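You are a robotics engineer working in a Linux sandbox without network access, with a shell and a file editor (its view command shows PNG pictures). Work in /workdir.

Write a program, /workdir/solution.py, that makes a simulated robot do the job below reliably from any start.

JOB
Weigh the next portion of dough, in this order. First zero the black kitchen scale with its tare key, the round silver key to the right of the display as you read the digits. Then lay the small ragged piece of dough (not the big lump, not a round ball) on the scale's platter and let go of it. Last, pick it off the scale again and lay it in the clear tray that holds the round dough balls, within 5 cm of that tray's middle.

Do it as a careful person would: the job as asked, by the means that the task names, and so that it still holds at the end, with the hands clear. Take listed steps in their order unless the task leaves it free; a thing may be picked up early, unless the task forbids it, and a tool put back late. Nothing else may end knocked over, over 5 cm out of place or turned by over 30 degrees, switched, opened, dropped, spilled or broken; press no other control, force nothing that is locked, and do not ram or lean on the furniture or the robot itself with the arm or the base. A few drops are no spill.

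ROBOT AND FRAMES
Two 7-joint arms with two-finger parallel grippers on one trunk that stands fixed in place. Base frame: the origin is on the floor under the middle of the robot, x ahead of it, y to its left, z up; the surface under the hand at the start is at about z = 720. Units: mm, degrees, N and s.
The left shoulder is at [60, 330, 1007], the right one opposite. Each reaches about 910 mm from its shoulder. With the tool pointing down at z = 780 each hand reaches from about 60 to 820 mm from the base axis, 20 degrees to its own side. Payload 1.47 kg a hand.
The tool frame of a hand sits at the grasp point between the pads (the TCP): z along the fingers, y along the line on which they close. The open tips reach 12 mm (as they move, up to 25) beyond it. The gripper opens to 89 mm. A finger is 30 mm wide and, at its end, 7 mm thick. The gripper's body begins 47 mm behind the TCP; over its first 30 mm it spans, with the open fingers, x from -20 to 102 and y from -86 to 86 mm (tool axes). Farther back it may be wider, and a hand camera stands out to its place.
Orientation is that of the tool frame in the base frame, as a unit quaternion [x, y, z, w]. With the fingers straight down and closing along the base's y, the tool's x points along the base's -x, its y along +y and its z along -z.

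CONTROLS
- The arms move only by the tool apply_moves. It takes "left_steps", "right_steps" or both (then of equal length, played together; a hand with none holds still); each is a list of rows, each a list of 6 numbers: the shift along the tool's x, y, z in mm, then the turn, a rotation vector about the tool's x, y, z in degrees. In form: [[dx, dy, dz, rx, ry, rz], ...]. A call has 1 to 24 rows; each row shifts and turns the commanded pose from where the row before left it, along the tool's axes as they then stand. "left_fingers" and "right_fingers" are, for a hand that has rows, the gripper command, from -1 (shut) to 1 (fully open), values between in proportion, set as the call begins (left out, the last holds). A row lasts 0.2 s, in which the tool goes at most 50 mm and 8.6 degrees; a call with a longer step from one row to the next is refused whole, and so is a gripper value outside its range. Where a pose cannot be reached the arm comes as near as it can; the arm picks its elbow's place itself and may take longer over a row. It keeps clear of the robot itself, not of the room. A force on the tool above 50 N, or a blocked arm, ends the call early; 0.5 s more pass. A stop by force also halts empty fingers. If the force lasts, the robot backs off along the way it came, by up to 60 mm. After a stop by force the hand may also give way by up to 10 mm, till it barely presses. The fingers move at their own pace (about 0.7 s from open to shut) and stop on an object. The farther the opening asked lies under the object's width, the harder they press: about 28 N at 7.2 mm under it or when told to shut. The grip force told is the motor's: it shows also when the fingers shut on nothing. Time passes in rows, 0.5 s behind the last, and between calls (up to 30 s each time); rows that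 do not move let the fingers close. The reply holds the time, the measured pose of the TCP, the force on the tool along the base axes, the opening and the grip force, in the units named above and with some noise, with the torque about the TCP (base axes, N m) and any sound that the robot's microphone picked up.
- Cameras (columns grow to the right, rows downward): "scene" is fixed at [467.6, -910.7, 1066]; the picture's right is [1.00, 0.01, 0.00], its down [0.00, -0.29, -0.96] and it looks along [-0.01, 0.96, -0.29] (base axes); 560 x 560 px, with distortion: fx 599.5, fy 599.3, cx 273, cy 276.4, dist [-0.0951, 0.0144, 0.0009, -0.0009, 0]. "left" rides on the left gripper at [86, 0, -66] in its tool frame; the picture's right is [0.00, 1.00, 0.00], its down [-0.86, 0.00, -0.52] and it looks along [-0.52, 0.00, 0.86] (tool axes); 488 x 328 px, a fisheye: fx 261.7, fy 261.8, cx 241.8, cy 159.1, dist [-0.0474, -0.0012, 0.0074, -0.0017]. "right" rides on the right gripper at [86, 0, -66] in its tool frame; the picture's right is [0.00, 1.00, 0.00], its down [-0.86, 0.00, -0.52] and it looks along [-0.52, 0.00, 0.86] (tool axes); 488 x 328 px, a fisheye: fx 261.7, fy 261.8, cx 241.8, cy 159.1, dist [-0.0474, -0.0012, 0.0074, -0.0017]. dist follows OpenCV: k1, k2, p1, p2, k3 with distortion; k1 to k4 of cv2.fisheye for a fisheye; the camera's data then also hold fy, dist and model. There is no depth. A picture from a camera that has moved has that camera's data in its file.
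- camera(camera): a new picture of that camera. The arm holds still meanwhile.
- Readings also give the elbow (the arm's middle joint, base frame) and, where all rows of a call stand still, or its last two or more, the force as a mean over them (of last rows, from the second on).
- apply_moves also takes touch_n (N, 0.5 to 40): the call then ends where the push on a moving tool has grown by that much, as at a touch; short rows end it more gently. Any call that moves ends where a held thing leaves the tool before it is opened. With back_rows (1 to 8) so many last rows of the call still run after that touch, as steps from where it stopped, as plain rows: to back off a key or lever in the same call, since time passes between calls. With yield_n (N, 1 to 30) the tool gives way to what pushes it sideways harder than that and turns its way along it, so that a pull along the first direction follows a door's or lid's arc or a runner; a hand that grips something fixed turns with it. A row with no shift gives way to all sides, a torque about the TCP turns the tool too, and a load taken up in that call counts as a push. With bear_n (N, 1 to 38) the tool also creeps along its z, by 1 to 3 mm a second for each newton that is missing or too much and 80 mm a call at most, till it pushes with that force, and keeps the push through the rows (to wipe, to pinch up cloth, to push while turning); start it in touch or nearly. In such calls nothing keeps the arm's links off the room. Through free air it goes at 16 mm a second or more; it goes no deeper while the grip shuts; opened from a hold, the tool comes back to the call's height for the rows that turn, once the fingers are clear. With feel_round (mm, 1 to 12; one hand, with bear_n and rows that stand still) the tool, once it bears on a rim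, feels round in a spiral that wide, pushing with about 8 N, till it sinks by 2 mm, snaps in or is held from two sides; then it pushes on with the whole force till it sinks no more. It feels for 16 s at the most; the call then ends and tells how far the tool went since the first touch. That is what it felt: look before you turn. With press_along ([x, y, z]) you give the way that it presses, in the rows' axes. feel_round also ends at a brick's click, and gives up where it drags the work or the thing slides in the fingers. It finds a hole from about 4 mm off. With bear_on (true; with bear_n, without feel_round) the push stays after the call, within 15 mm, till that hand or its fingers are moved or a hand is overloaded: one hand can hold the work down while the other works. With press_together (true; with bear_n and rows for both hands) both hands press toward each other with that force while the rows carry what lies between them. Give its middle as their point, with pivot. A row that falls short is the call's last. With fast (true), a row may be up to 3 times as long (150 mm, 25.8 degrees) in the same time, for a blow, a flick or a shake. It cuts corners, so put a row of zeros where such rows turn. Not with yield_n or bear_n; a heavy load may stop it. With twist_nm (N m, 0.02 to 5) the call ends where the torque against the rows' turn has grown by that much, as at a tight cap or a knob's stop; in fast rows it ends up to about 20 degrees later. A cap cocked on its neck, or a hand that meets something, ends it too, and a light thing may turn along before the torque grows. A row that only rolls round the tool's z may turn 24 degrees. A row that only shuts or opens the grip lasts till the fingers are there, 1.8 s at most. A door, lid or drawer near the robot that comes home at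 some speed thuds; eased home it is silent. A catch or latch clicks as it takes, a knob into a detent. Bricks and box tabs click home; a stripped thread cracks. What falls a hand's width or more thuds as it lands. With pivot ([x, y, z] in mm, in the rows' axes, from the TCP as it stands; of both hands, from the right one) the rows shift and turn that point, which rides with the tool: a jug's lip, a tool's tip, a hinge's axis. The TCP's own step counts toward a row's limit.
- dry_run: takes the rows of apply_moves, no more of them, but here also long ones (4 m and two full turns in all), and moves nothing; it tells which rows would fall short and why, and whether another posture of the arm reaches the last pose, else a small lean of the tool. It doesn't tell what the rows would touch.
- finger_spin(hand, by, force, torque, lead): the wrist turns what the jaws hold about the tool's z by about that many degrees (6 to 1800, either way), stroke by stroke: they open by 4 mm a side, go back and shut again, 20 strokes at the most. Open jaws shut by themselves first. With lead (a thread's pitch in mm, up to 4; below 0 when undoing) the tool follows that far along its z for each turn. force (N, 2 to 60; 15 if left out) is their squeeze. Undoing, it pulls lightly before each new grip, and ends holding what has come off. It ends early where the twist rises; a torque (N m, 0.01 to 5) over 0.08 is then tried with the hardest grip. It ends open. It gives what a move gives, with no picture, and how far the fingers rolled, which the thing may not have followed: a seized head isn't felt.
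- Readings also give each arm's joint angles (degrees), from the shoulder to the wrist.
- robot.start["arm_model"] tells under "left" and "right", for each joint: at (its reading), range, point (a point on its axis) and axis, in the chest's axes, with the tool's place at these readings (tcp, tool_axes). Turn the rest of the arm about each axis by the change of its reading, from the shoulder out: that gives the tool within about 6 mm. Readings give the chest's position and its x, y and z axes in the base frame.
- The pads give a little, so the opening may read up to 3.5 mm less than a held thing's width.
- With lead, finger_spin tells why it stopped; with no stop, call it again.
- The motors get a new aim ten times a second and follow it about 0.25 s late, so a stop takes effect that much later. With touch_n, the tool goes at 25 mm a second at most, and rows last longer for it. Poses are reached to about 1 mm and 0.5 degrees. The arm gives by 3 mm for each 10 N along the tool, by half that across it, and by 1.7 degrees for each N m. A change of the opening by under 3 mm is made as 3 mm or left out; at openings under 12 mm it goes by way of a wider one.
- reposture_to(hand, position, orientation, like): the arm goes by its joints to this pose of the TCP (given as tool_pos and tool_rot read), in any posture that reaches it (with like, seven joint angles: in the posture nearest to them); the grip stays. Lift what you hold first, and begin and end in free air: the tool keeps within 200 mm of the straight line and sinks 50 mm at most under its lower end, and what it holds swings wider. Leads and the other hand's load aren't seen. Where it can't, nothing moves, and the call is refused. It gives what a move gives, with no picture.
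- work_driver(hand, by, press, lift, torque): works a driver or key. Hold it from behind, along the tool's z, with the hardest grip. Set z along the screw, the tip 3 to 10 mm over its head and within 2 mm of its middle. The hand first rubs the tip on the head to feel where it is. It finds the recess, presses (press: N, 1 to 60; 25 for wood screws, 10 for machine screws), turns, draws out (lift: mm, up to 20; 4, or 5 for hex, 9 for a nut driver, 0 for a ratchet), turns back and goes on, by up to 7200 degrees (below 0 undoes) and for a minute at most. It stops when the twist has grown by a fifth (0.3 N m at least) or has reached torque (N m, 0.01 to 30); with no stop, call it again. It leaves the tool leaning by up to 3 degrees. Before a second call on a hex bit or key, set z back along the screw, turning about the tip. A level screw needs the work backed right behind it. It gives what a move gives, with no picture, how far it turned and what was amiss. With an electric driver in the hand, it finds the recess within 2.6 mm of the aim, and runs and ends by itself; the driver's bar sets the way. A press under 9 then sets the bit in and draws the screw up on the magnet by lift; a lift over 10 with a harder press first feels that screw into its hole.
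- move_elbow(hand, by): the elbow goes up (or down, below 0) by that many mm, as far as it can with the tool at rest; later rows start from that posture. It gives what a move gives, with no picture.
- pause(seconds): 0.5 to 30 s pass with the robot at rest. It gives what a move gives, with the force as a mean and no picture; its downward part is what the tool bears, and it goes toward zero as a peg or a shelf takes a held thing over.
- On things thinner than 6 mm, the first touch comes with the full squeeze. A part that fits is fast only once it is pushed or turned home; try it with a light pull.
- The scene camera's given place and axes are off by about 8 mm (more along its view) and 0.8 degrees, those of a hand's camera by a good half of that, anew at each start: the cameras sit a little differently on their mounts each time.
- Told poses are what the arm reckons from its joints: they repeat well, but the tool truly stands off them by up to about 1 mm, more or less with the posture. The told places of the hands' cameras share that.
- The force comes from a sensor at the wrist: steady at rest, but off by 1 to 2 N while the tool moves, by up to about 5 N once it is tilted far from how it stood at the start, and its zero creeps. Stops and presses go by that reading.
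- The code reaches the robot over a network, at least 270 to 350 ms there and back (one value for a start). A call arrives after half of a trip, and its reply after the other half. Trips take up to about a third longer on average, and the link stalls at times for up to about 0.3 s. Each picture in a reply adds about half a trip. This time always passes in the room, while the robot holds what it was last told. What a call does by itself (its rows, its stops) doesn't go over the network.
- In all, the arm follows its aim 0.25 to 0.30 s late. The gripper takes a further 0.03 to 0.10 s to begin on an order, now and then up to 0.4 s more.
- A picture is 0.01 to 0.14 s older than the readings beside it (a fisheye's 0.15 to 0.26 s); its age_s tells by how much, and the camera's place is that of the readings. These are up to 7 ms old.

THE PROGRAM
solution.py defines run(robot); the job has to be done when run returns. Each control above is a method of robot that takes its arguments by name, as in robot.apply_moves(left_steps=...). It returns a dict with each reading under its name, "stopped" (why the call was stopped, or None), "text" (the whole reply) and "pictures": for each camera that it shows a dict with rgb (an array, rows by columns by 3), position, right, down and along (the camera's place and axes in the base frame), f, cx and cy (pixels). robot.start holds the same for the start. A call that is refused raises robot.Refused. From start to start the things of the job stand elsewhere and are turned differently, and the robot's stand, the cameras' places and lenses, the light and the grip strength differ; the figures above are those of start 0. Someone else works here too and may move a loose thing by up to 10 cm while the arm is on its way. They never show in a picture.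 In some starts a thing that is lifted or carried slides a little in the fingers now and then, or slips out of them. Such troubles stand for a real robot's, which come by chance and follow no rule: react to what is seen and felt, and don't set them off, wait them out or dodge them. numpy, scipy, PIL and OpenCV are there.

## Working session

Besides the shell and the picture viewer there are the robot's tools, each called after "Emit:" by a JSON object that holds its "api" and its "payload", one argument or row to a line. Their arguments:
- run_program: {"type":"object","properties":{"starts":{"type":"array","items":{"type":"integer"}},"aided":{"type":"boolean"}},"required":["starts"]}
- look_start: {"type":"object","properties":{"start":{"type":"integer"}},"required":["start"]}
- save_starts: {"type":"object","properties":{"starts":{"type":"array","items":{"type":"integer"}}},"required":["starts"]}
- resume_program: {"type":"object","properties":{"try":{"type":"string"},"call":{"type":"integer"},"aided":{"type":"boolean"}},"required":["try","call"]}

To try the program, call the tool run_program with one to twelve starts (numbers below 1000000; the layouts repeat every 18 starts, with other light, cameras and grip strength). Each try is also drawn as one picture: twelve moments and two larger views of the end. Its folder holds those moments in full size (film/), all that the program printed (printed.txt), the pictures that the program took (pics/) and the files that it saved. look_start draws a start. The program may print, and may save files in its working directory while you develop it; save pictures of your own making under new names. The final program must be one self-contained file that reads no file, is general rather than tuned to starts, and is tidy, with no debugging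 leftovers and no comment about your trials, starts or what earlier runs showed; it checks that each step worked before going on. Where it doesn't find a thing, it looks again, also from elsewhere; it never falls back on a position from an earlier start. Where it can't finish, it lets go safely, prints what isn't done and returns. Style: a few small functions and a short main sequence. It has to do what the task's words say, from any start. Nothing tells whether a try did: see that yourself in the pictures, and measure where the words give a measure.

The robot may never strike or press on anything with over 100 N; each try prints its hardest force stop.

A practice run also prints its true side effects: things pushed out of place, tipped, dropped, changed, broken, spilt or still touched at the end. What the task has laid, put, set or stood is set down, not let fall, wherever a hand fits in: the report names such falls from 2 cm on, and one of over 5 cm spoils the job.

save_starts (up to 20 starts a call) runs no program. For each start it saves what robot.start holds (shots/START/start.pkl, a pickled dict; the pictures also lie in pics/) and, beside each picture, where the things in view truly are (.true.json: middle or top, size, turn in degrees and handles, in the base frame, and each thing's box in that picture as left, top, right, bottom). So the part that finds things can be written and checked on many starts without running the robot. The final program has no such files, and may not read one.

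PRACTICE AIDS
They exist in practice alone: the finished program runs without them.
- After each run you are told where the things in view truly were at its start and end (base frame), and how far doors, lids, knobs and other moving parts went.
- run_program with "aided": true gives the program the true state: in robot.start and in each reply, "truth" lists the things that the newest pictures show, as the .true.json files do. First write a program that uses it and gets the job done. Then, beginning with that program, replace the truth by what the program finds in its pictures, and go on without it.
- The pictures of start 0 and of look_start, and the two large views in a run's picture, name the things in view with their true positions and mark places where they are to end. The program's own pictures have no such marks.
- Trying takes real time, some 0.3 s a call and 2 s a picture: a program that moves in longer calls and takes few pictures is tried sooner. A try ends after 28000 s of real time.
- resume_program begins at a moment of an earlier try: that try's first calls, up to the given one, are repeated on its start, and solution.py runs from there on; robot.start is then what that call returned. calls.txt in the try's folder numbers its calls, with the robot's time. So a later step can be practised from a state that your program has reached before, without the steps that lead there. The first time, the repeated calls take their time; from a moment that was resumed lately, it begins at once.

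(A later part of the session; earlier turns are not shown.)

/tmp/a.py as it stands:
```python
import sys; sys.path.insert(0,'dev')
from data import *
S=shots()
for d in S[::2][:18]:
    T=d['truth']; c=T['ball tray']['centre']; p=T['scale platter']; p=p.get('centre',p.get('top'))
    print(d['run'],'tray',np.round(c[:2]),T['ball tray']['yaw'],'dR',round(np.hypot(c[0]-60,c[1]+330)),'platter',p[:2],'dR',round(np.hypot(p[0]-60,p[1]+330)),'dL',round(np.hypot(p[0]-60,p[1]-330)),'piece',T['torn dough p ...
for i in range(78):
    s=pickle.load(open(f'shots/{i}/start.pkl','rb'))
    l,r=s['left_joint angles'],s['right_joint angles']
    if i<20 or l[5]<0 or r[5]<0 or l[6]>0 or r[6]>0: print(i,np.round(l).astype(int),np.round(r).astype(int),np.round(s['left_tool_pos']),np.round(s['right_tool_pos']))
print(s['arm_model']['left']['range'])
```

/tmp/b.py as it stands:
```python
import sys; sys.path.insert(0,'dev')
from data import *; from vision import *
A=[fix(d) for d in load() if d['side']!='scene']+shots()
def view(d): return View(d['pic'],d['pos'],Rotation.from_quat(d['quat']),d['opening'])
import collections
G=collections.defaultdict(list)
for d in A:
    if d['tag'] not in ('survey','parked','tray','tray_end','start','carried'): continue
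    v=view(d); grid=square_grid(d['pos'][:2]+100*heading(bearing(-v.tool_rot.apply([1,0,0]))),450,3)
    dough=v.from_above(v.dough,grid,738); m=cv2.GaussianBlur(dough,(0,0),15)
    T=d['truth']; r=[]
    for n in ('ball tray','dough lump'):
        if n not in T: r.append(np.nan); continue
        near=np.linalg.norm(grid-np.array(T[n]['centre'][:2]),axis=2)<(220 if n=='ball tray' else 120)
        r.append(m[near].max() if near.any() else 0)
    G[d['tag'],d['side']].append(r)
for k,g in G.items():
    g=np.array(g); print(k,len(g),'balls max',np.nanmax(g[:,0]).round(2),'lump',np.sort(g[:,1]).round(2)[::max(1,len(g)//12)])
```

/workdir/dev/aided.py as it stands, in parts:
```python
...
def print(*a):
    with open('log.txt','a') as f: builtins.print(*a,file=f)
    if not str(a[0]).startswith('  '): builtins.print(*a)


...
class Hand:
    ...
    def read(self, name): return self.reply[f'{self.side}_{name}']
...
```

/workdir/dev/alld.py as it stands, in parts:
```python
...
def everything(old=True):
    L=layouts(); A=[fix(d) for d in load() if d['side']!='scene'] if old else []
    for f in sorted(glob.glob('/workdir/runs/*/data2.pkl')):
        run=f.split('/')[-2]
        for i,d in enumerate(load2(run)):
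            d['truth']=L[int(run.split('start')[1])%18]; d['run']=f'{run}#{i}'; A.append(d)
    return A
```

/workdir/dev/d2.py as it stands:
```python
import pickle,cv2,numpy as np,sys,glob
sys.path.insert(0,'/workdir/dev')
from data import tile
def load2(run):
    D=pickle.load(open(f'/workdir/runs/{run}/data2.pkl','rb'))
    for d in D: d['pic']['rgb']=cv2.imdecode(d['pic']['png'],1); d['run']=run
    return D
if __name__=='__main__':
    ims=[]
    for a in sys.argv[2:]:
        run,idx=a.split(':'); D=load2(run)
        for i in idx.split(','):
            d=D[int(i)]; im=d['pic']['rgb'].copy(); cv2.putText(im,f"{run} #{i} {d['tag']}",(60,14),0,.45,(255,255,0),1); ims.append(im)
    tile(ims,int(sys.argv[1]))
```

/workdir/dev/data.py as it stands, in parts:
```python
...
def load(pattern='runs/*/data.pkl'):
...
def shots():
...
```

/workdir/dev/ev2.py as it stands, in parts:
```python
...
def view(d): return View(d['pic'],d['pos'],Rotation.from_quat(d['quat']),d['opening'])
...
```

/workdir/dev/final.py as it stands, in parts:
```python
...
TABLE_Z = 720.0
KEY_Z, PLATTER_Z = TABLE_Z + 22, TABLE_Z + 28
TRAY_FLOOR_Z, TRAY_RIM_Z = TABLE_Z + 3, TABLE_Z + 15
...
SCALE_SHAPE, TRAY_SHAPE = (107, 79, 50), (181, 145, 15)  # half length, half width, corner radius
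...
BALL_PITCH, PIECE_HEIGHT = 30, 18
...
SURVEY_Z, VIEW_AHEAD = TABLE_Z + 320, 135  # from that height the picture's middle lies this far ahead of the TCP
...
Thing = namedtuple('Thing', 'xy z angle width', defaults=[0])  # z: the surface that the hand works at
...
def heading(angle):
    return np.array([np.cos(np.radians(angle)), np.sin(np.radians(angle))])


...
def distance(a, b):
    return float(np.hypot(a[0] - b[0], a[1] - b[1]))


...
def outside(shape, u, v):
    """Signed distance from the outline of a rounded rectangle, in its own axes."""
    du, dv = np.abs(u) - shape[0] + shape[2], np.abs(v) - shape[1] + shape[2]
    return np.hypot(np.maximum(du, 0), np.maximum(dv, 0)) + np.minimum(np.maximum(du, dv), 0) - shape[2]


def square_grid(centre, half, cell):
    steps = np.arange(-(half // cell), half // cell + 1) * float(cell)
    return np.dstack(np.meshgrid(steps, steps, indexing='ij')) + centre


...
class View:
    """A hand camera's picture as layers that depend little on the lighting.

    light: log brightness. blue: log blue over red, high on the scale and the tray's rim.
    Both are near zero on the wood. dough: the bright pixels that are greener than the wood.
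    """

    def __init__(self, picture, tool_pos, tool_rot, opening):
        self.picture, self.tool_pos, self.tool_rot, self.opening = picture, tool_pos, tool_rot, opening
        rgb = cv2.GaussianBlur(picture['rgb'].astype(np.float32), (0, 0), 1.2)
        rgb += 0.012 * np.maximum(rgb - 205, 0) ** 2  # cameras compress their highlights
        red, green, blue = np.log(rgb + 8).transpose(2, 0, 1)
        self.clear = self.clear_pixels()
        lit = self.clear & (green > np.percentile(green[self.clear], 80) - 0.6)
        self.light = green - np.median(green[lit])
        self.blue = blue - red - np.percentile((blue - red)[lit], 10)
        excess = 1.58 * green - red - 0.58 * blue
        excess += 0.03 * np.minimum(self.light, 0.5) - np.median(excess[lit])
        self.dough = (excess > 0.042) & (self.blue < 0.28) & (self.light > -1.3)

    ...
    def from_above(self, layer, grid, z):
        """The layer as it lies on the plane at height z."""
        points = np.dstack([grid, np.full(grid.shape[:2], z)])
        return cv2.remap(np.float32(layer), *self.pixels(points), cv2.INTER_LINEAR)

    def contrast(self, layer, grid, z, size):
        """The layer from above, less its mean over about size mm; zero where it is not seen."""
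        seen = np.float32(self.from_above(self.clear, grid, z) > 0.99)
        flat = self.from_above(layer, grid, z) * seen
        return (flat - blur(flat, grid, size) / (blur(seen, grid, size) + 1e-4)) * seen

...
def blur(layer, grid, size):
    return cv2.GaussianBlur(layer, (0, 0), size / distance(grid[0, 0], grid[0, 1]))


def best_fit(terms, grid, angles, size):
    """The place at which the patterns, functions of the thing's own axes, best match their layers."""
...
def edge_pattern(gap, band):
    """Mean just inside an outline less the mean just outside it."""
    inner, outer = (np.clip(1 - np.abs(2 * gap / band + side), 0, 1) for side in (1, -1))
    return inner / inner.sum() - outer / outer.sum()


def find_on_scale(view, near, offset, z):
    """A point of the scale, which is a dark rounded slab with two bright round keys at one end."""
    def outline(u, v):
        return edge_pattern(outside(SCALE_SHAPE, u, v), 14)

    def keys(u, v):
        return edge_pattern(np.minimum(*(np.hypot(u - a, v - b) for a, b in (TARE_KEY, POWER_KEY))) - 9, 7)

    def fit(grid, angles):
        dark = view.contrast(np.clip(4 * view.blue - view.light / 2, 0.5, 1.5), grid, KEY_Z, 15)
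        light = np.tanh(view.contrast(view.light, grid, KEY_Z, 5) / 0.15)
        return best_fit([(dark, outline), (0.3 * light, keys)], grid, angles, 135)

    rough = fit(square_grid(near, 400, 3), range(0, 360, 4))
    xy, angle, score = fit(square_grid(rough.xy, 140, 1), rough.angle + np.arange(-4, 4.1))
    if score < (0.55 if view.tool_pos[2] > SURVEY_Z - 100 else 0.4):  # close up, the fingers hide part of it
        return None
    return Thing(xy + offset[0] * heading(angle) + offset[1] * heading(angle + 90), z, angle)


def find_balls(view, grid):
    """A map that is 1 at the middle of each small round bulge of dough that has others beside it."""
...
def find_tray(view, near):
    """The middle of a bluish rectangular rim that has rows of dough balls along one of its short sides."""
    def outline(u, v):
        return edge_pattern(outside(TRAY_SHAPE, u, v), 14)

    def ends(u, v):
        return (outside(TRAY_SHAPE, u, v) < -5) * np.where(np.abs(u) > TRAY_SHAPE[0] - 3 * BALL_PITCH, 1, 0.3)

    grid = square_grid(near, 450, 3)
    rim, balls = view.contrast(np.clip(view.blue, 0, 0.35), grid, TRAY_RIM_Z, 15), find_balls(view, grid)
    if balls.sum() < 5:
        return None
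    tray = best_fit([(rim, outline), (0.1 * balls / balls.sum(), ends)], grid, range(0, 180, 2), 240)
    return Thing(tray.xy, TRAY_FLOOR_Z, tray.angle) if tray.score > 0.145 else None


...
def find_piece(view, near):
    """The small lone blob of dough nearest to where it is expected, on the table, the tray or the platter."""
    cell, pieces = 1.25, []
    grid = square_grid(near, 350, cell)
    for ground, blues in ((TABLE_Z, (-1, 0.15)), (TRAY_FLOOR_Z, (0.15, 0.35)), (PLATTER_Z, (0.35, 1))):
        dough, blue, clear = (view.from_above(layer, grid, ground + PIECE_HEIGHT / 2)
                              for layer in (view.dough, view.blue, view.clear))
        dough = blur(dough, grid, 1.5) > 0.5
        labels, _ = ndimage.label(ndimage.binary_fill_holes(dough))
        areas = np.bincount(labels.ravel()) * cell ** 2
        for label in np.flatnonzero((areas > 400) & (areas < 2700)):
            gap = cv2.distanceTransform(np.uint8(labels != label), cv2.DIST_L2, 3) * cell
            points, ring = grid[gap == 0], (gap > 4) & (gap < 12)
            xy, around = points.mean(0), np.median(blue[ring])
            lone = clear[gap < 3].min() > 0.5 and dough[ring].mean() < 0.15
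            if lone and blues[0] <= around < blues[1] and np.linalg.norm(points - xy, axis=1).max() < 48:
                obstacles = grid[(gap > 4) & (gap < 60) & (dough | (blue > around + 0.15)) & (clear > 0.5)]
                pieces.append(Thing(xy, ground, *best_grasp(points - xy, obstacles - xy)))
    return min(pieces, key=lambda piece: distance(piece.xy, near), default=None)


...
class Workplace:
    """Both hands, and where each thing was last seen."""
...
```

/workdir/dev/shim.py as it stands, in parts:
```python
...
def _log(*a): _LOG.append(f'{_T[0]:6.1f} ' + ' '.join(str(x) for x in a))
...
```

```bash
cd /workdir && cat dev/ev3.py; echo ------; cat dev/alld.py; echo -----; cat dev/mkdrop.py; echo; ls runs | awk -F_ '{print $1}' | uniq -c; nproc
```

```text
import sys; sys.path.insert(0,'/workdir/dev')
from alld import *; import final; from final import *
from multiprocessing import Pool
cv2.setNumThreads(1)
A=shots()
_bf=final.best_fit; S=[0]
def bf(*a):
    r=_bf(*a); S[0]=r.score; return r
final.best_fit=bf
def seen(v,xy,z,r):
    g=square_grid(np.array(xy[:2],float),r,r/3); return (v.from_above(v.clear,g,z)>.99).mean()
def one(i):
    d=A[i]; v=View(d['pic'],d['pos'],Rotation.from_quat(d['quat']),d['opening']); T=d['truth']; near=d['pos'][:2]+[100,0]; out=[]
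    c=T['torn dough piece']['centre']
    if seen(v,c,729,30)==1:
        p=find_piece(v,np.array(c[:2])+[40,-150]); out.append(('piece',d['run'],d['side'],999 if not p else distance(p.xy,c),p.z if p else 0))
    c=T['kitchen scale']['centre']
    if seen(v,c,741,95)>.97:
        p=FINDERS['tare key'](v,near); out.append(('key',d['run'],d['side'],999 if not p else distance(p.xy,T['tare key']['centre']),S[0]))
    c=T['ball tray']['centre']
    if seen(v,c,735,160)>.8:
        S[0]=0; p=find_tray(v,near); out.append(('tray',d['run'],d['side'],999 if not p else distance(p.xy,c),S[0]))
    return out
R=sum(Pool(2).map(one,range(len(A))),[])
for n in ('piece','key','tray'):
    r=[x for x in R if x[0]==n]; ok=np.array([x[3:] for x in r if x[3]<25])
    print(n,len(ok),'/',len(r),'err med/max',np.median(ok[:,0]).round(1),ok[:,0].max().round(1),'score min/5%/max',np.percentile(ok[:,1],[0,5,100]).round(3))
    print('  bad',[(x[1],x[2][0],round(x[3]),round(x[4],3)) for x in r if x[3]>=25])
------
import sys; sys.path.insert(0,'/workdir/dev')
from d2 import *; from data import load, shots, fix
import os
def layouts():
    f='/workdir/dev/layouts.pkl'
    if not os.path.exists(f): pickle.dump({int(d['run'][1:]):d['truth'] for d in shots()[:36]},open(f,'wb'))
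    return pickle.load(open(f,'rb'))
def everything(old=True):
    L=layouts(); A=[fix(d) for d in load() if d['side']!='scene'] if old else []
    for f in sorted(glob.glob('/workdir/runs/*/data2.pkl')):
        run=f.split('/')[-2]
        for i,d in enumerate(load2(run)):
            d['truth']=L[int(run.split('start')[1])%18]; d['run']=f'{run}#{i}'; A.append(d)
    return A
-----
import pickle,sys
plans=eval(sys.argv[1])
keyed={tuple(pickle.load(open(f'/workdir/shots/{s}/start.pkl','rb'))['left_tool_pos']):p for s,p in plans.items()}
open('/workdir/solution.py','w').write(open('/workdir/dev/final.py').read()+open('/workdir/dev/shim.py').read()+f'''

_PLANS={keyed!r}
_carry=carry; _PLAN=[]
def carry(hand,name,goal):
    if _PLAN and _PLAN[0][0]==name:
        xy=np.array(_PLAN.pop(0)[1:],float); hand.go(xy,CARRY_Z,hand.turn_for(xy,hand.yaw),step=20); _log('TEST DROP',xy); return False
    return _carry(hand,name,goal)
_run2=run
def run(robot):
    _PLAN[:]=min(_PLANS.items(),key=lambda kv:np.linalg.norm(np.array(kv[0])-robot.start['left_tool_pos']))[1]; _run2(robot)
''')

      1 002
      1 003
      1 004
      1 005
      1 006
      2 007
     10 008
      3 012
      1 013
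      1 014
      1 015
      6 016
      8 017
      6 018
      8 022
      9 023
2
```

View /workdir/runs/023_start8018/film.png

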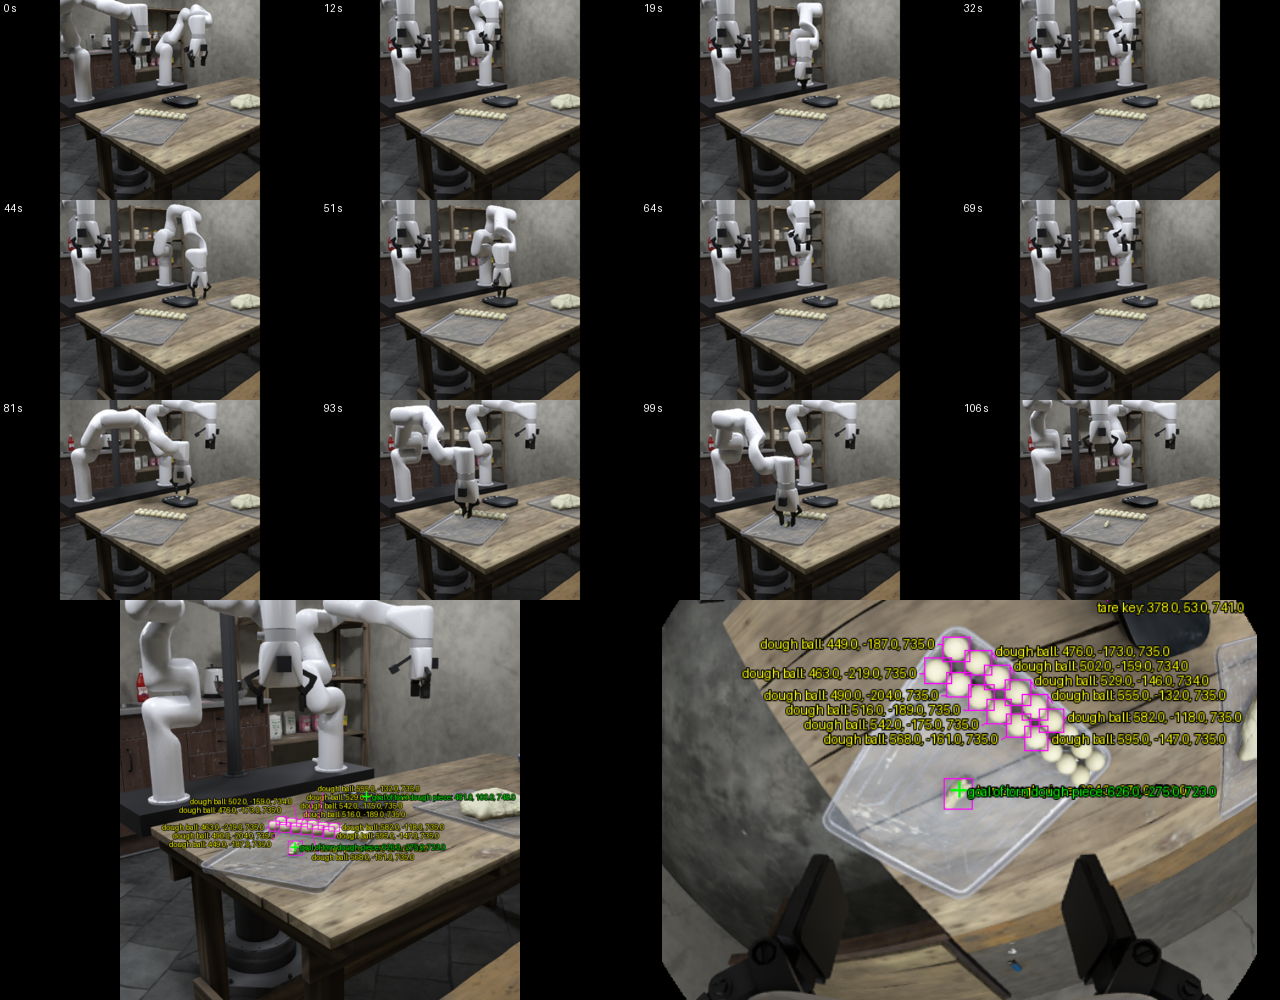

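```bash
cd /workdir && cat > dev/ev4.py <<'EOF'
import sys; sys.path.insert(0,'/workdir/dev')
from alld import *; import final; from final import *
from multiprocessing import Pool
cv2.setNumThreads(1)
A=[d for d in everything(old=False) if d['pos'][2]>900 or d['tag']=='tray']+shots()
def seen(v,xy,z,r):
    g=square_grid(np.array(xy[:2],float),r,r/3); return (v.from_above(v.clear,g,z)>.99).mean()
def one(i):
    d=A[i]; v=View(d['pic'],d['pos'],Rotation.from_quat(d['quat']),d['opening']); T=d['truth']
    near=d.get('near',d['pos'][:2]+[100,0])
    def outline(u, v): return edge_pattern(outside(TRAY_SHAPE, u, v), 14)
    def ends(u, v): return (outside(TRAY_SHAPE, u, v) < -5) * np.where(np.abs(u) > TRAY_SHAPE[0] - 3 * BALL_PITCH, 1, 0.3)
    grid = square_grid(near, 450, 3)
    rim, balls = v.contrast(np.clip(v.blue, 0, 0.35), grid, TRAY_RIM_Z, 15), find_balls(v, grid)
    if balls.sum()<5: return None
    t=best_fit([(rim, outline), (0.1 * balls / balls.sum(), ends)], grid, range(0, 180, 2), 240)
    p=grid[balls>0]-t.xy; e=ends(p@heading(t.angle),p@heading(t.angle+90))
    c=T['ball tray']['centre']
    return dict(run=d['run'],z=d['pos'][2],err=distance(t.xy,c),score=t.score,ball=e.mean(),nin=int((e==1).sum()),n=len(e),off=distance(t.xy,near),vis=seen(v,c,735,160),tag=d.get('tag'))
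R=[r for r in Pool(2).map(one,range(len(A))) if r]
pickle.dump(R,open('/tmp/ev4.pkl','wb')); print(len(A),len(R))
EOF
time python3 dev/ev4.py && python3 - <<'EOF'
import pickle,numpy as np
R=pickle.load(open('/tmp/ev4.pkl','rb'))
ok=[r for r in R if r['err']<25]; bad=[r for r in R if r['err']>=25]
print(len(ok),len(bad))
c=[r for r in ok if r['off']<40 and r['z']>900]
print('centred ok',len(c),'score',np.percentile([r['score'] for r in c],[0,2,10,50]).round(3),'ball',np.percentile([r['ball'] for r in c],[0,5,50]).round(2),'nin',np.percentile([r['nin'] for r in c],[0,5,50]))
print('all ok','score',np.percentile([r['score'] for r in ok],[0,2,10,50]).round(3))
for r in sorted(bad,key=lambda r:-r['score'])[:30]: print({k:(round(float(v),3) if not isinstance(v,(str,type(None))) else v) for k,v in r.items()})
EOF
```

```text
754 471
428 43
centred ok 97 score [0.157 0.161 0.199 0.225] ball [0.88 0.93 1.  ] nin [12. 13. 16.]
all ok score [0.095 0.122 0.133 0.187]
{'run': 's222', 'z': 1033.8, 'err': 212.194, 'score': 0.138, 'ball': 1.0, 'nin': 6.0, 'n': 6.0, 'off': 281.313, 'vis': 0.92, 'tag': 'start'}
{'run': 's16', 'z': 953.1, 'err': 328.116, 'score': 0.135, 'ball': 1.0, 'nin': 6.0, 'n': 6.0, 'off': 344.426, 'vis': 0.64, 'tag': 'start'}
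{'run': '018_start2#24', 'z': 788.7, 'err': 70.803, 'score': 0.132, 'ball': 1.0, 'nin': 6.0, 'n': 6.0, 'off': 72.622, 'vis': 0.64, 'tag': 'tray'}
{'run': '018_start12#13', 'z': 1039.4, 'err': 344.517, 'score': 0.13, 'ball': 1.0, 'nin': 5.0, 'n': 5.0, 'off': 103.576, 'vis': 0.92, 'tag': 'piece'}
{'run': 's66', 'z': 949.9, 'err': 253.254, 'score': 0.13, 'ball': 1.0, 'nin': 16.0, 'n': 16.0, 'off': 262.992, 'vis': 0.48, 'tag': 'start'}
{'run': '017_start112#13', 'z': 1040.3, 'err': 25.495, 'score': 0.128, 'ball': 1.0, 'nin': 15.0, 'n': 15.0, 'off': 466.96, 'vis': 1.0, 'tag': 'tray'}
{'run': 's29', 'z': 949.2, 'err': 290.024, 'score': 0.127, 'ball': 1.0, 'nin': 6.0, 'n': 6.0, 'off': 319.539, 'vis': 0.56, 'tag': 'start'}
{'run': 's47', 'z': 964.0, 'err': 253.007, 'score': 0.126, 'ball': 1.0, 'nin': 10.0, 'n': 10.0, 'off': 273.807, 'vis': 0.84, 'tag': 'start'}
{'run': 's211', 'z': 962.3, 'err': 262.596, 'score': 0.125, 'ball': 1.0, 'nin': 5.0, 'n': 5.0, 'off': 292.481, 'vis': 0.76, 'tag': 'start'}
{'run': 's209', 'z': 1005.0, 'err': 260.156, 'score': 0.125, 'ball': 1.0, 'nin': 12.0, 'n': 12.0, 'off': 269.616, 'vis': 1.0, 'tag': 'start'}
{'run': 's210', 'z': 954.2, 'err': 264.196, 'score': 0.124, 'ball': 1.0, 'nin': 16.0, 'n': 16.0, 'off': 290.799, 'vis': 0.6, 'tag': 'start'}
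{'run': 's242', 'z': 942.8, 'err': 262.23, 'score': 0.123, 'ball': 1.0, 'nin': 10.0, 'n': 10.0, 'off': 322.622, 'vis': 0.28, 'tag': 'start'}
{'run': 's246', 'z': 980.5, 'err': 246.831, 'score': 0.123, 'ball': 1.0, 'nin': 18.0, 'n': 18.0, 'off': 278.548, 'vis': 0.76, 'tag': 'start'}
{'run': '017_start112#1', 'z': 1040.4, 'err': 31.227, 'score': 0.123, 'ball': 1.0, 'nin': 9.0, 'n': 9.0, 'off': 458.284, 'vis': 0.2, 'tag': 'tare key'}
{'run': 's44', 'z': 972.2, 'err': 256.325, 'score': 0.122, 'ball': 1.0, 'nin': 16.0, 'n': 16.0, 'off': 269.433, 'vis': 0.72, 'tag': 'start'}
{'run': 's31', 'z': 962.3, 'err': 269.336, 'score': 0.122, 'ball': 1.0, 'nin': 6.0, 'n': 6.0, 'off': 323.347, 'vis': 0.6, 'tag': 'start'}
{'run': 's40', 'z': 938.8, 'err': 140.523, 'score': 0.122, 'ball': 1.0, 'nin': 8.0, 'n': 8.0, 'off': 448.447, 'vis': 0.32, 'tag': 'start'}
{'run': '017_start116#4', 'z': 1040.7, 'err': 279.472, 'score': 0.122, 'ball': 1.0, 'nin': 15.0, 'n': 15.0, 'off': 280.223, 'vis': 0.56, 'tag': 'piece'}
{'run': 's228', 'z': 1012.1, 'err': 277.2, 'score': 0.122, 'ball': 1.0, 'nin': 14.0, 'n': 14.0, 'off': 276.016, 'vis': 0.96, 'tag': 'start'}
{'run': 's26', 'z': 971.7, 'err': 42.099, 'score': 0.12, 'ball': 1.0, 'nin': 16.0, 'n': 16.0, 'off': 454.389, 'vis': 0.72, 'tag': 'start'}
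{'run': 's32', 'z': 942.1, 'err': 261.616, 'score': 0.119, 'ball': 1.0, 'nin': 14.0, 'n': 14.0, 'off': 261.964, 'vis': 0.72, 'tag': 'start'}
{'run': 's248', 'z': 962.3, 'err': 241.255, 'score': 0.119, 'ball': 1.0, 'nin': 14.0, 'n': 14.0, 'off': 290.799, 'vis': 0.76, 'tag': 'start'}
{'run': 's14', 'z': 1005.6, 'err': 300.013, 'score': 0.119, 'ball': 1.0, 'nin': 18.0, 'n': 18.0, 'off': 292.542, 'vis': 0.44, 'tag': 'start'}
{'run': '017_start23#19', 'z': 788.4, 'err': 25.632, 'score': 0.118, 'ball': 1.0, 'nin': 7.0, 'n': 7.0, 'off': 21.84, 'vis': 0.68, 'tag': 'tray'}
{'run': 's212', 'z': 1005.3, 'err': 264.412, 'score': 0.118, 'ball': 1.0, 'nin': 16.0, 'n': 16.0, 'off': 303.223, 'vis': 0.88, 'tag': 'start'}
{'run': 's12', 'z': 973.4, 'err': 265.481, 'score': 0.118, 'ball': 1.0, 'nin': 16.0, 'n': 16.0, 'off': 255.265, 'vis': 0.88, 'tag': 'start'}
{'run': '022_start26#4', 'z': 1040.3, 'err': 278.383, 'score': 0.118, 'ball': 1.0, 'nin': 13.0, 'n': 13.0, 'off': 294.703, 'vis': 0.4, 'tag': 'piece'}
{'run': '017_start112#19', 'z': 787.7, 'err': 61.555, 'score': 0.117, 'ball': 1.0, 'nin': 14.0, 'n': 14.0, 'off': 65.795, 'vis': 0.68, 'tag': 'tray'}
{'run': 's224', 'z': 1033.5, 'err': 259.817, 'score': 0.117, 'ball': 1.0, 'nin': 18.0, 'n': 18.0, 'off': 243.666, 'vis': 1.0, 'tag': 'start'}
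{'run': '022_start238#20', 'z': 791.9, 'err': 65.795, 'score': 0.117, 'ball': 1.0, 'nin': 14.0, 'n': 14.0, 'off': 65.795, 'vis': 0.64, 'tag': 'tray'}
real	3m25.262s
user	6m26.746s
sys	0m8.747s
```

```bash
cd /workdir && cat > dev/ev5.py <<'EOF'
import sys; sys.path.insert(0,'/workdir/dev')
from alld import *; import final; from final import *
from multiprocessing import Pool
cv2.setNumThreads(1)
A=[d for d in everything(old=False) if d['tag']=='piece' and d.get('found')]
def one(i):
    d=A[i]; v=View(d['pic'],d['pos'],Rotation.from_quat(d['quat']),d['opening'])
    xy,z=d['found'][0],d['found'][1]
    grid=square_grid(np.array(xy),80,1.25)
    dough,blue=(v.from_above(l,grid,z+9) for l in (v.dough,v.blue))
    dough=blur(dough,grid,1.5)>.5; lab,_=ndimage.label(ndimage.binary_fill_holes(dough)); l=lab[64,64]
    if not l: return None
    gap=cv2.distanceTransform(np.uint8(lab!=l),cv2.DIST_L2,3)*1.25
    T=d['truth']
    where='platter' if distance(xy,T['scale platter']['top'] if 'top' in T['scale platter'] else T['scale platter']['centre'])<50 else 'tray' if distance(xy,T['ball tray']['centre'])<130 else 'table'
    return d['run'],where,d['pos'][2]>900,float(np.median(blue[(gap>4)&(gap<12)])),float((gap==0).sum()*1.25**2),z
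R=[r for r in Pool(2).map(one,range(len(A))) if r]
for w in ('table','platter','tray'):
  for hi in (True,False):
    r=[x for x in R if x[1]==w and x[2]==hi]
    if r: print(w,'high' if hi else 'low',len(r),'around',np.percentile([x[3] for x in r],[0,5,50,95,100]).round(2),'area',np.percentile([x[4] for x in r],[0,50,100]).round(),set(x[5] for x in r), min(r,key=lambda x:x[3])[0])
EOF
time python3 dev/ev5.py
```

```text
table high 70 around [-0.05  0.02  0.06  0.06  0.38] area [ 480. 1312. 4583.] {720.0, 748.0} 018_start12#25
table low 37 around [0.   0.02 0.06 0.07 0.42] area [ 628. 1122. 1325.] {720.0, 748.0} 018_start7#32
platter high 62 around [0.38 0.38 0.39 0.4  0.41] area [1084. 1306. 1452.] {748.0} 022_start35#10
platter low 31 around [0.41 0.41 0.43 0.44 0.44] area [ 825. 1083. 1253.] {748.0} 018_start2#21
tray high 32 around [0.23 0.24 0.27 0.3  0.32] area [ 833. 1033. 1188.] {723.0} 018_start4#19
tray low 2 around [0.23 0.23 0.24 0.25 0.26] area [ 872.  964. 1056.] {723.0} 018_start7#37
real	0m4.344s
user	0m5.070s
sys	0m0.434s
```

```bash
cd /workdir && sed -e 's/for l in (v.dough,v.blue))/for l in (v.dough,v.light))/' dev/ev5.py > /tmp/a.py && python3 /tmp/a.py; sed -e 's/for l in (v.dough,v.blue))/for l in (v.dough,4*v.blue-v.light\/2))/' dev/ev5.py > /tmp/b.py && python3 /tmp/b.py
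```

```text
table high 70 around [-0.55 -0.16 -0.06 -0.02  0.19] area [ 480. 1312. 4583.] {720.0, 748.0} 018_start2#10
table low 37 around [-0.92 -0.31 -0.18 -0.06 -0.03] area [ 628. 1122. 1325.] {720.0, 748.0} 018_start2#12
platter high 62 around [-0.89 -0.77 -0.68 -0.59 -0.55] area [1084. 1306. 1452.] {748.0} 012_start6#17
platter low 31 around [-1.   -0.99 -0.91 -0.84 -0.83] area [ 825. 1083. 1253.] {748.0} 012_start6#18
tray high 32 around [0.05 0.06 0.13 0.19 0.2 ] area [ 833. 1033. 1188.] {723.0} 016_start9#21
tray low 2 around [0.   0.01 0.03 0.05 0.05] area [ 872.  964. 1056.] {723.0} 018_start7#37
table high 70 around [0.03 0.07 0.26 0.28 1.78] area [ 480. 1312. 4583.] {720.0, 748.0} 018_start12#25
table low 37 around [0.02 0.11 0.35 0.4  2.17] area [ 628. 1122. 1325.] {720.0, 748.0} 018_start7#32
platter high 62 around [1.8  1.83 1.89 1.96 2.06] area [1084. 1306. 1452.] {748.0} 016_start12#13
platter low 31 around [2.06 2.11 2.17 2.24 2.26] area [ 825. 1083. 1253.] {748.0} 018_start4#16
tray high 32 around [0.82 0.9  1.02 1.14 1.23] area [ 833. 1033. 1188.] {723.0} 018_start4#19
tray low 2 around [0.92 0.92 0.96 0.99 0.99] area [ 872.  964. 1056.] {723.0} 018_start7#37
```

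```bash
cd /workdir && cp dev/final.py dev/v4.py && python3 - <<'EOF'
p='dev/final.py'; s=open(p).read()
def rep(a,b):
    global s
    assert s.count(a)==1,a
    s=s.replace(a,b)
rep('''    light: log brightness. blue: log blue over red, high on the scale and the tray's rim.
    Both are near zero on the wood. dough: the bright pixels that are greener than the wood.
''','''    light: log brightness. blue: log blue over red, high on the scale and the tray's rim.
    slate: blue and dark at once, about 1 on the tray and 2 on the scale. All three are near zero on the wood.
    dough: the bright pixels that are greener than the wood.
''')
rep('''tool_rot, opening
        rgb =''','''tool_rot, opening
        self.close_up = tool_pos[2] < SURVEY_Z - 100
        rgb =''')
rep('''        excess = 1.58''','''        self.slate = 4 * self.blue - self.light / 2
        excess = 1.58''')
rep('np.clip(4 * view.blue - view.light / 2, 0.5, 1.5)','np.clip(view.slate, 0.5, 1.5)')
rep('(0.55 if view.tool_pos[2] > SURVEY_Z - 100 else 0.4)','(0.4 if view.close_up else 0.55)')
rep('''    return Thing(tray.xy, TRAY_FLOOR_Z, tray.angle) if tray.score > 0.145 else None
''','''    if tray.score < (0.145 if view.close_up else 0.135):  # close up, a part of the rim can mislead
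        return None
    return Thing(tray.xy, TRAY_FLOOR_Z, tray.angle)
''')
rep('''    for ground, blues in ((TABLE_Z, (-1, 0.15)), (TRAY_FLOOR_Z, (0.15, 0.35)), (PLATTER_Z, (0.35, 1))):
        dough, blue, clear = (view.from_above(layer, grid, ground + PIECE_HEIGHT / 2)
                              for layer in (view.dough, view.blue, view.clear))
''','''    for ground, least, most in ((TABLE_Z, -np.inf, 0.6), (TRAY_FLOOR_Z, 0.6, 1.5), (PLATTER_Z, 1.5, np.inf)):
        dough, blue, slate, clear = (view.from_above(layer, grid, ground + PIECE_HEIGHT / 2)
                                     for layer in (view.dough, view.blue, view.slate, view.clear))
''')
rep('''            xy, around = points.mean(0), np.median(blue[ring])
            lone = clear[gap < 3].min() > 0.5 and dough[ring].mean() < 0.15
            if lone and blues[0] <= around < blues[1] and np.linalg.norm(points - xy, axis=1).max() < 48:
                obstacles = grid[(gap > 4) & (gap < 60) & (dough | (blue > around + 0.15)) & (clear > 0.5)]
''','''            xy, lone = points.mean(0), clear[gap < 3].min() > 0.5 and dough[ring].mean() < 0.15
            if lone and least <= np.median(slate[ring]) < most and np.linalg.norm(points - xy, axis=1).max() < 48:
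                raised = dough | (blue > np.median(blue[ring]) + 0.15)
                obstacles = grid[(gap > 4) & (gap < 60) & raised & (clear > 0.5)]
''')
open(p,'w').write(s)
EOF
awk 'length>120' dev/final.py
cat > dev/ev6.py <<'EOF'
import sys; sys.path.insert(0,'/workdir/dev')
from alld import *; import final, v4; from final import *
from multiprocessing import Pool
cv2.setNumThreads(1)
A=[d for d in everything(old=False) if d['tag']=='piece']
def one(i):
    d=A[i]; a=(d['pic'],d['pos'],Rotation.from_quat(d['quat']),d['opening'])
    n=find_piece(View(*a),d['near']); o=v4.find_piece(v4.View(*a),d['near'])
    if (n is None)!=(o is None) or (n and (distance(n.xy,o.xy)>.5 or n[1:]!=o[1:])): return d['run'],n and tuple(n),o and tuple(o)
R=Pool(2).map(one,range(len(A))); print(len(R)); [print(r) for r in R if r]
EOF
python3 dev/ev6.py
cat > dev/mkstale.py <<'EOF'
import pickle,sys
plans=eval(sys.argv[1])
keyed={tuple(pickle.load(open(f'/workdir/shots/{s}/start.pkl','rb'))['left_tool_pos']):p for s,p in plans.items()}
open('/workdir/solution.py','w').write(open('/workdir/dev/final.py').read()+open('/workdir/dev/shim.py').read()+f'''

_PLANS={keyed!r}
_locate=Workplace.locate; _PLAN={{}}
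def _locate2(self,name):
    t=_locate(self,name)
    if name in _PLAN:
        t=t._replace(xy=t.xy+_PLAN.pop(name)); self.last_seen[name]=t.xy; _log('TEST STALE',name,t.xy)
    return t
Workplace.locate=_locate2
_run2=run
def run(robot):
    _PLAN.update(min(_PLANS.items(),key=lambda kv:np.linalg.norm(np.array(kv[0])-robot.start['left_tool_pos']))[1]); _run2(robot)
''')
EOF
python3 dev/mkstale.py "{77:{'tare key':(0,94),'piece':(60,60),'tray':(70,-70)}, 24:{'tare key':(60,-60),'platter':(-60,70),'tray':(-90,0)}, 29:{'piece':(-20,-25),'platter':(90,0),'tray':(0,60)}, 33:{'tare key':(-25,20),'piece':(0,-100),'platter':(0,-95),'tray':(30,90)}}"; tail -15 solution.py
```

```text
242
    finally:
        open('log.txt', 'w').write('\n'.join(_LOG) + '\n'); _pk.dump(_DATA, open('data2.pkl', 'wb'))


_PLANS={(473.0, 312.5, 967.2): {'tare key': (0, 94), 'piece': (60, 60), 'tray': (70, -70)}, (399.6, 296.2, 1033.2): {'tare key': (60, -60), 'platter': (-60, 70), 'tray': (-90, 0)}, (481.2, 352.2, 949.2): {'piece': (-20, -25), 'platter': (90, 0), 'tray': (0, 60)}, (450.1, 209.2, 983.8): {'tare key': (-25, 20), 'piece': (0, -100), 'platter': (0, -95), 'tray': (30, 90)}}
_locate=Workplace.locate; _PLAN={}
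def _locate2(self,name):
    t=_locate(self,name)
    if name in _PLAN:
        t=t._replace(xy=t.xy+_PLAN.pop(name)); self.last_seen[name]=t.xy; _log('TEST STALE',name,t.xy)
    return t
Workplace.locate=_locate2
_run2=run
def run(robot):
    _PLAN.update(min(_PLANS.items(),key=lambda kv:np.linalg.norm(np.array(kv[0])-robot.start['left_tool_pos']))[1]); _run2(robot)
```

Emit:
{"api": "run_program", "payload": {
  "starts": [77,24,29,33]
}}

```text
start 77: the program ran to its end; ended at 189 s after 100 calls; force stops 0; side effects: none; picture: runs/024_start77/film.png
truly, at the start (base frame, mm): tare key middle [427.0, 103.0, 741.0], slid to -0.0 (shut 0.0, open 2.0); torn dough piece middle [499.0, 322.0, 727.0]; scale platter top [530.0, 150.0, 748.0], turned -90.0 degrees; free part of the ball tray top [739.0, -235.0, 723.0], turned 78.0 degrees; power key middle [427.0, 197.0, 741.0], slid to -0.0 (shut 0.0, open 2.0); ball tray middle [773.0, -243.0, 728.0], turned 78.0 degrees; kitchen scale middle [500.0, 150.0, 734.0], turned -90.0 degrees; dough ball middle [899.0, -238.0, 735.0]; dough ball middle [894.0, -267.0, 735.0]; dough ball middle [905.0, -209.0, 735.0]; dough ball middle [888.0, -297.0, 735.0]; dough ball middle [909.0, -179.0, 735.0]; dough ball middle [883.0, -326.0, 735.0]; dough ball middle [913.0, -149.0, 735.0]; dough ball middle [876.0, -355.0, 735.0]; dough ball middle [930.0, -245.0, 734.0]
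truly, at the end (base frame, mm): tare key middle [428.0, 103.0, 741.0], slid to -0.0 (shut 0.0, open 2.0); torn dough piece middle [863.0, -307.0, 737.0]; scale platter top [531.0, 150.0, 748.0], turned -90.0 degrees; free part of the ball tray top [739.0, -235.0, 723.0], turned 78.0 degrees; power key middle [427.0, 197.0, 741.0], slid to -0.0 (shut 0.0, open 2.0); kitchen scale middle [501.0, 150.0, 734.0], turned -90.0 degrees
truly, parts that move: tare key slides from 0 (shut) to 2 (open) mm: -0 at the start, -0 to 1.5 on the way, -0 at the end; power key slides from 0 (shut) to 2 (open) mm: -0 at the start, -0 to -0 on the way, -0 at the end
Not done: lay the piece in the tray (the piece was not found).

start 24: the program ran to its end; ended at 139 s after 76 calls; force stops 0; side effects: none; picture: runs/024_start24/film.png
truly, at the start (base frame, mm): tare key middle [377.0, 103.0, 741.0], slid to -0.0 (shut 0.0, open 2.0); torn dough piece middle [449.0, 322.0, 727.0]; scale platter top [480.0, 150.0, 748.0], turned -90.0 degrees; free part of the ball tray top [602.0, -150.0, 723.0], turned -87.0 degrees; ball tray middle [567.0, -152.0, 728.0], turned -87.0 degrees; dough ball middle [442.0, -129.0, 735.0]; dough ball middle [444.0, -160.0, 735.0]; dough ball middle [440.0, -100.0, 735.0]; dough ball middle [446.0, -189.0, 735.0]; dough ball middle [438.0, -70.0, 735.0]; dough ball middle [411.0, -130.0, 735.0]; dough ball middle [449.0, -219.0, 735.0]; dough ball middle [413.0, -160.0, 735.0]; dough ball middle [409.0, -100.0, 735.0]; dough ball middle [437.0, -40.0, 735.0]; dough ball middle [415.0, -190.0, 734.0]
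truly, at the end (base frame, mm): tare key middle [378.0, 102.0, 741.0], slid to -0.0 (shut 0.0, open 2.0); torn dough piece middle [579.0, -166.0, 732.0]; scale platter top [481.0, 150.0, 748.0], turned -90.0 degrees; free part of the ball tray top [602.0, -150.0, 723.0], turned -87.0 degrees; dough ball middle [440.0, -100.0, 735.0]; dough ball middle [442.0, -129.0, 735.0]; dough ball middle [409.0, -100.0, 735.0]; dough ball middle [411.0, -130.0, 735.0]; dough ball middle [438.0, -70.0, 735.0]; dough ball middle [408.0, -71.0, 735.0]; dough ball middle [444.0, -160.0, 735.0]; dough ball middle [413.0, -160.0, 735.0]; dough ball middle [437.0, -40.0, 735.0]; dough ball middle [406.0, -40.0, 735.0]; dough ball middle [446.0, -189.0, 735.0]; dough ball middle [415.0, -190.0, 734.0]
truly, parts that move: tare key slides from 0 (shut) to 2 (open) mm: -0 at the start, -0 to 1.5 on the way, -0 at the end; power key slides from 0 (shut) to 2 (open) mm: -0 at the start, -0 to -0 on the way, -0 at the end
Done: the scale was tared, and the piece was weighed and lies in the tray.

start 29: the program ran to its end; ended at 130 s after 75 calls; force stops 0; side effects: none; picture: runs/024_start29/film.png
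truly, at the start (base frame, mm): tare key middle [377.0, 103.0, 741.0], slid to -0.0 (shut 0.0, open 2.0); torn dough piece middle [449.0, 322.0, 727.0]; scale platter top [480.0, 150.0, 748.0], turned -90.0 degrees; free part of the ball tray top [736.0, -263.0, 723.0], turned -174.0 degrees; power key middle [377.0, 197.0, 741.0], slid to -0.0 (shut 0.0, open 2.0); kitchen scale middle [450.0, 150.0, 734.0], turned -90.0 degrees; dough lump middle [746.0, 405.0, 746.0]; dough ball middle [601.0, -122.0, 735.0]; dough ball middle [600.0, -87.0, 735.0]; dough tray middle [753.0, 374.0, 728.0], turned 88.0 degrees; dough ball middle [632.0, -118.0, 735.0]; dough ball middle [629.0, -83.0, 735.0]; dough ball middle [661.0, -113.0, 735.0]; dough ball middle [660.0, -80.0, 734.0]; dough ball middle [691.0, -109.0, 735.0]; dough ball middle [689.0, -78.0, 734.0]
truly, at the end (base frame, mm): tare key middle [378.0, 103.0, 741.0], slid to -0.0 (shut 0.0, open 2.0); torn dough piece middle [732.0, -227.0, 732.0]; scale platter top [481.0, 150.0, 748.0], turned -90.0 degrees; free part of the ball tray top [736.0, -263.0, 723.0], turned -174.0 degrees; dough ball middle [601.0, -122.0, 735.0]; dough ball middle [632.0, -118.0, 735.0]; dough ball middle [661.0, -113.0, 735.0]; dough ball middle [600.0, -87.0, 735.0]; dough ball middle [629.0, -83.0, 735.0]; dough ball middle [691.0, -109.0, 735.0]; dough ball middle [660.0, -80.0, 734.0]; dough ball middle [689.0, -78.0, 734.0]; dough ball middle [720.0, -105.0, 735.0]; ball tray middle [733.0, -228.0, 728.0], turned -174.0 degrees; dough ball middle [718.0, -74.0, 735.0]; dough ball middle [750.0, -101.0, 735.0]
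truly, parts that move: tare key slides from 0 (shut) to 2 (open) mm: -0 at the start, -0 to 1.5 on the way, -0 at the end; power key slides from 0 (shut) to 2 (open) mm: -0 at the start, -0 to -0 on the way, -0 at the end
Done: the scale was tared, and the piece was weighed and lies in the tray.

start 33: the program ran to its end; ended at 174 s after 97 calls; force stops 0; side effects: none; picture: runs/024_start33/film.png
truly, at the start (base frame, mm): tare key middle [427.0, 53.0, 741.0], slid to -0.0 (shut 0.0, open 2.0); torn dough piece middle [499.0, 272.0, 727.0]; scale platter top [530.0, 100.0, 748.0], turned -90.0 degrees; free part of the ball tray top [681.0, -261.0, 723.0], turned -33.0 degrees; power key middle [427.0, 147.0, 741.0], slid to -0.0 (shut 0.0, open 2.0); ball tray middle [662.0, -291.0, 728.0], turned -33.0 degrees; kitchen scale middle [500.0, 100.0, 734.0], turned -90.0 degrees; dough ball middle [495.0, -330.0, 735.0]; dough ball middle [520.0, -346.0, 735.0]; dough ball middle [545.0, -363.0, 735.0]; dough ball middle [570.0, -379.0, 735.0]; dough ball middle [477.0, -354.0, 735.0]; dough ball middle [502.0, -371.0, 735.0]; dough ball middle [595.0, -395.0, 735.0]; dough ball middle [527.0, -388.0, 735.0]; dough ball middle [552.0, -404.0, 735.0]
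truly, at the end (base frame, mm): tare key middle [428.0, 53.0, 741.0], slid to -0.0 (shut 0.0, open 2.0); torn dough piece middle [659.0, -288.0, 733.0]; scale platter top [531.0, 100.0, 748.0], turned -90.0 degrees; free part of the ball tray top [681.0, -261.0, 723.0], turned -33.0 degrees; dough ball middle [495.0, -330.0, 735.0]; dough ball middle [520.0, -346.0, 735.0]; dough ball middle [545.0, -363.0, 735.0]; dough ball middle [477.0, -354.0, 735.0]; dough ball middle [502.0, -371.0, 735.0]; dough ball middle [570.0, -379.0, 735.0]; dough ball middle [527.0, -388.0, 735.0]; ball tray middle [662.0, -291.0, 728.0], turned -33.0 degrees; dough ball middle [595.0, -395.0, 735.0]; dough ball middle [552.0, -404.0, 735.0]; dough ball middle [577.0, -420.0, 735.0]; dough ball middle [620.0, -410.0, 735.0]
truly, parts that move: tare key slides from 0 (shut) to 2 (open) mm: -0 at the start, -0 to 1.5 on the way, -0 at the end; power key slides from 0 (shut) to 2 (open) mm: -0 at the start, -0 to -0 on the way, -0 at the end
Done: the scale was tared, and the piece was weighed and lies in the tray.
```

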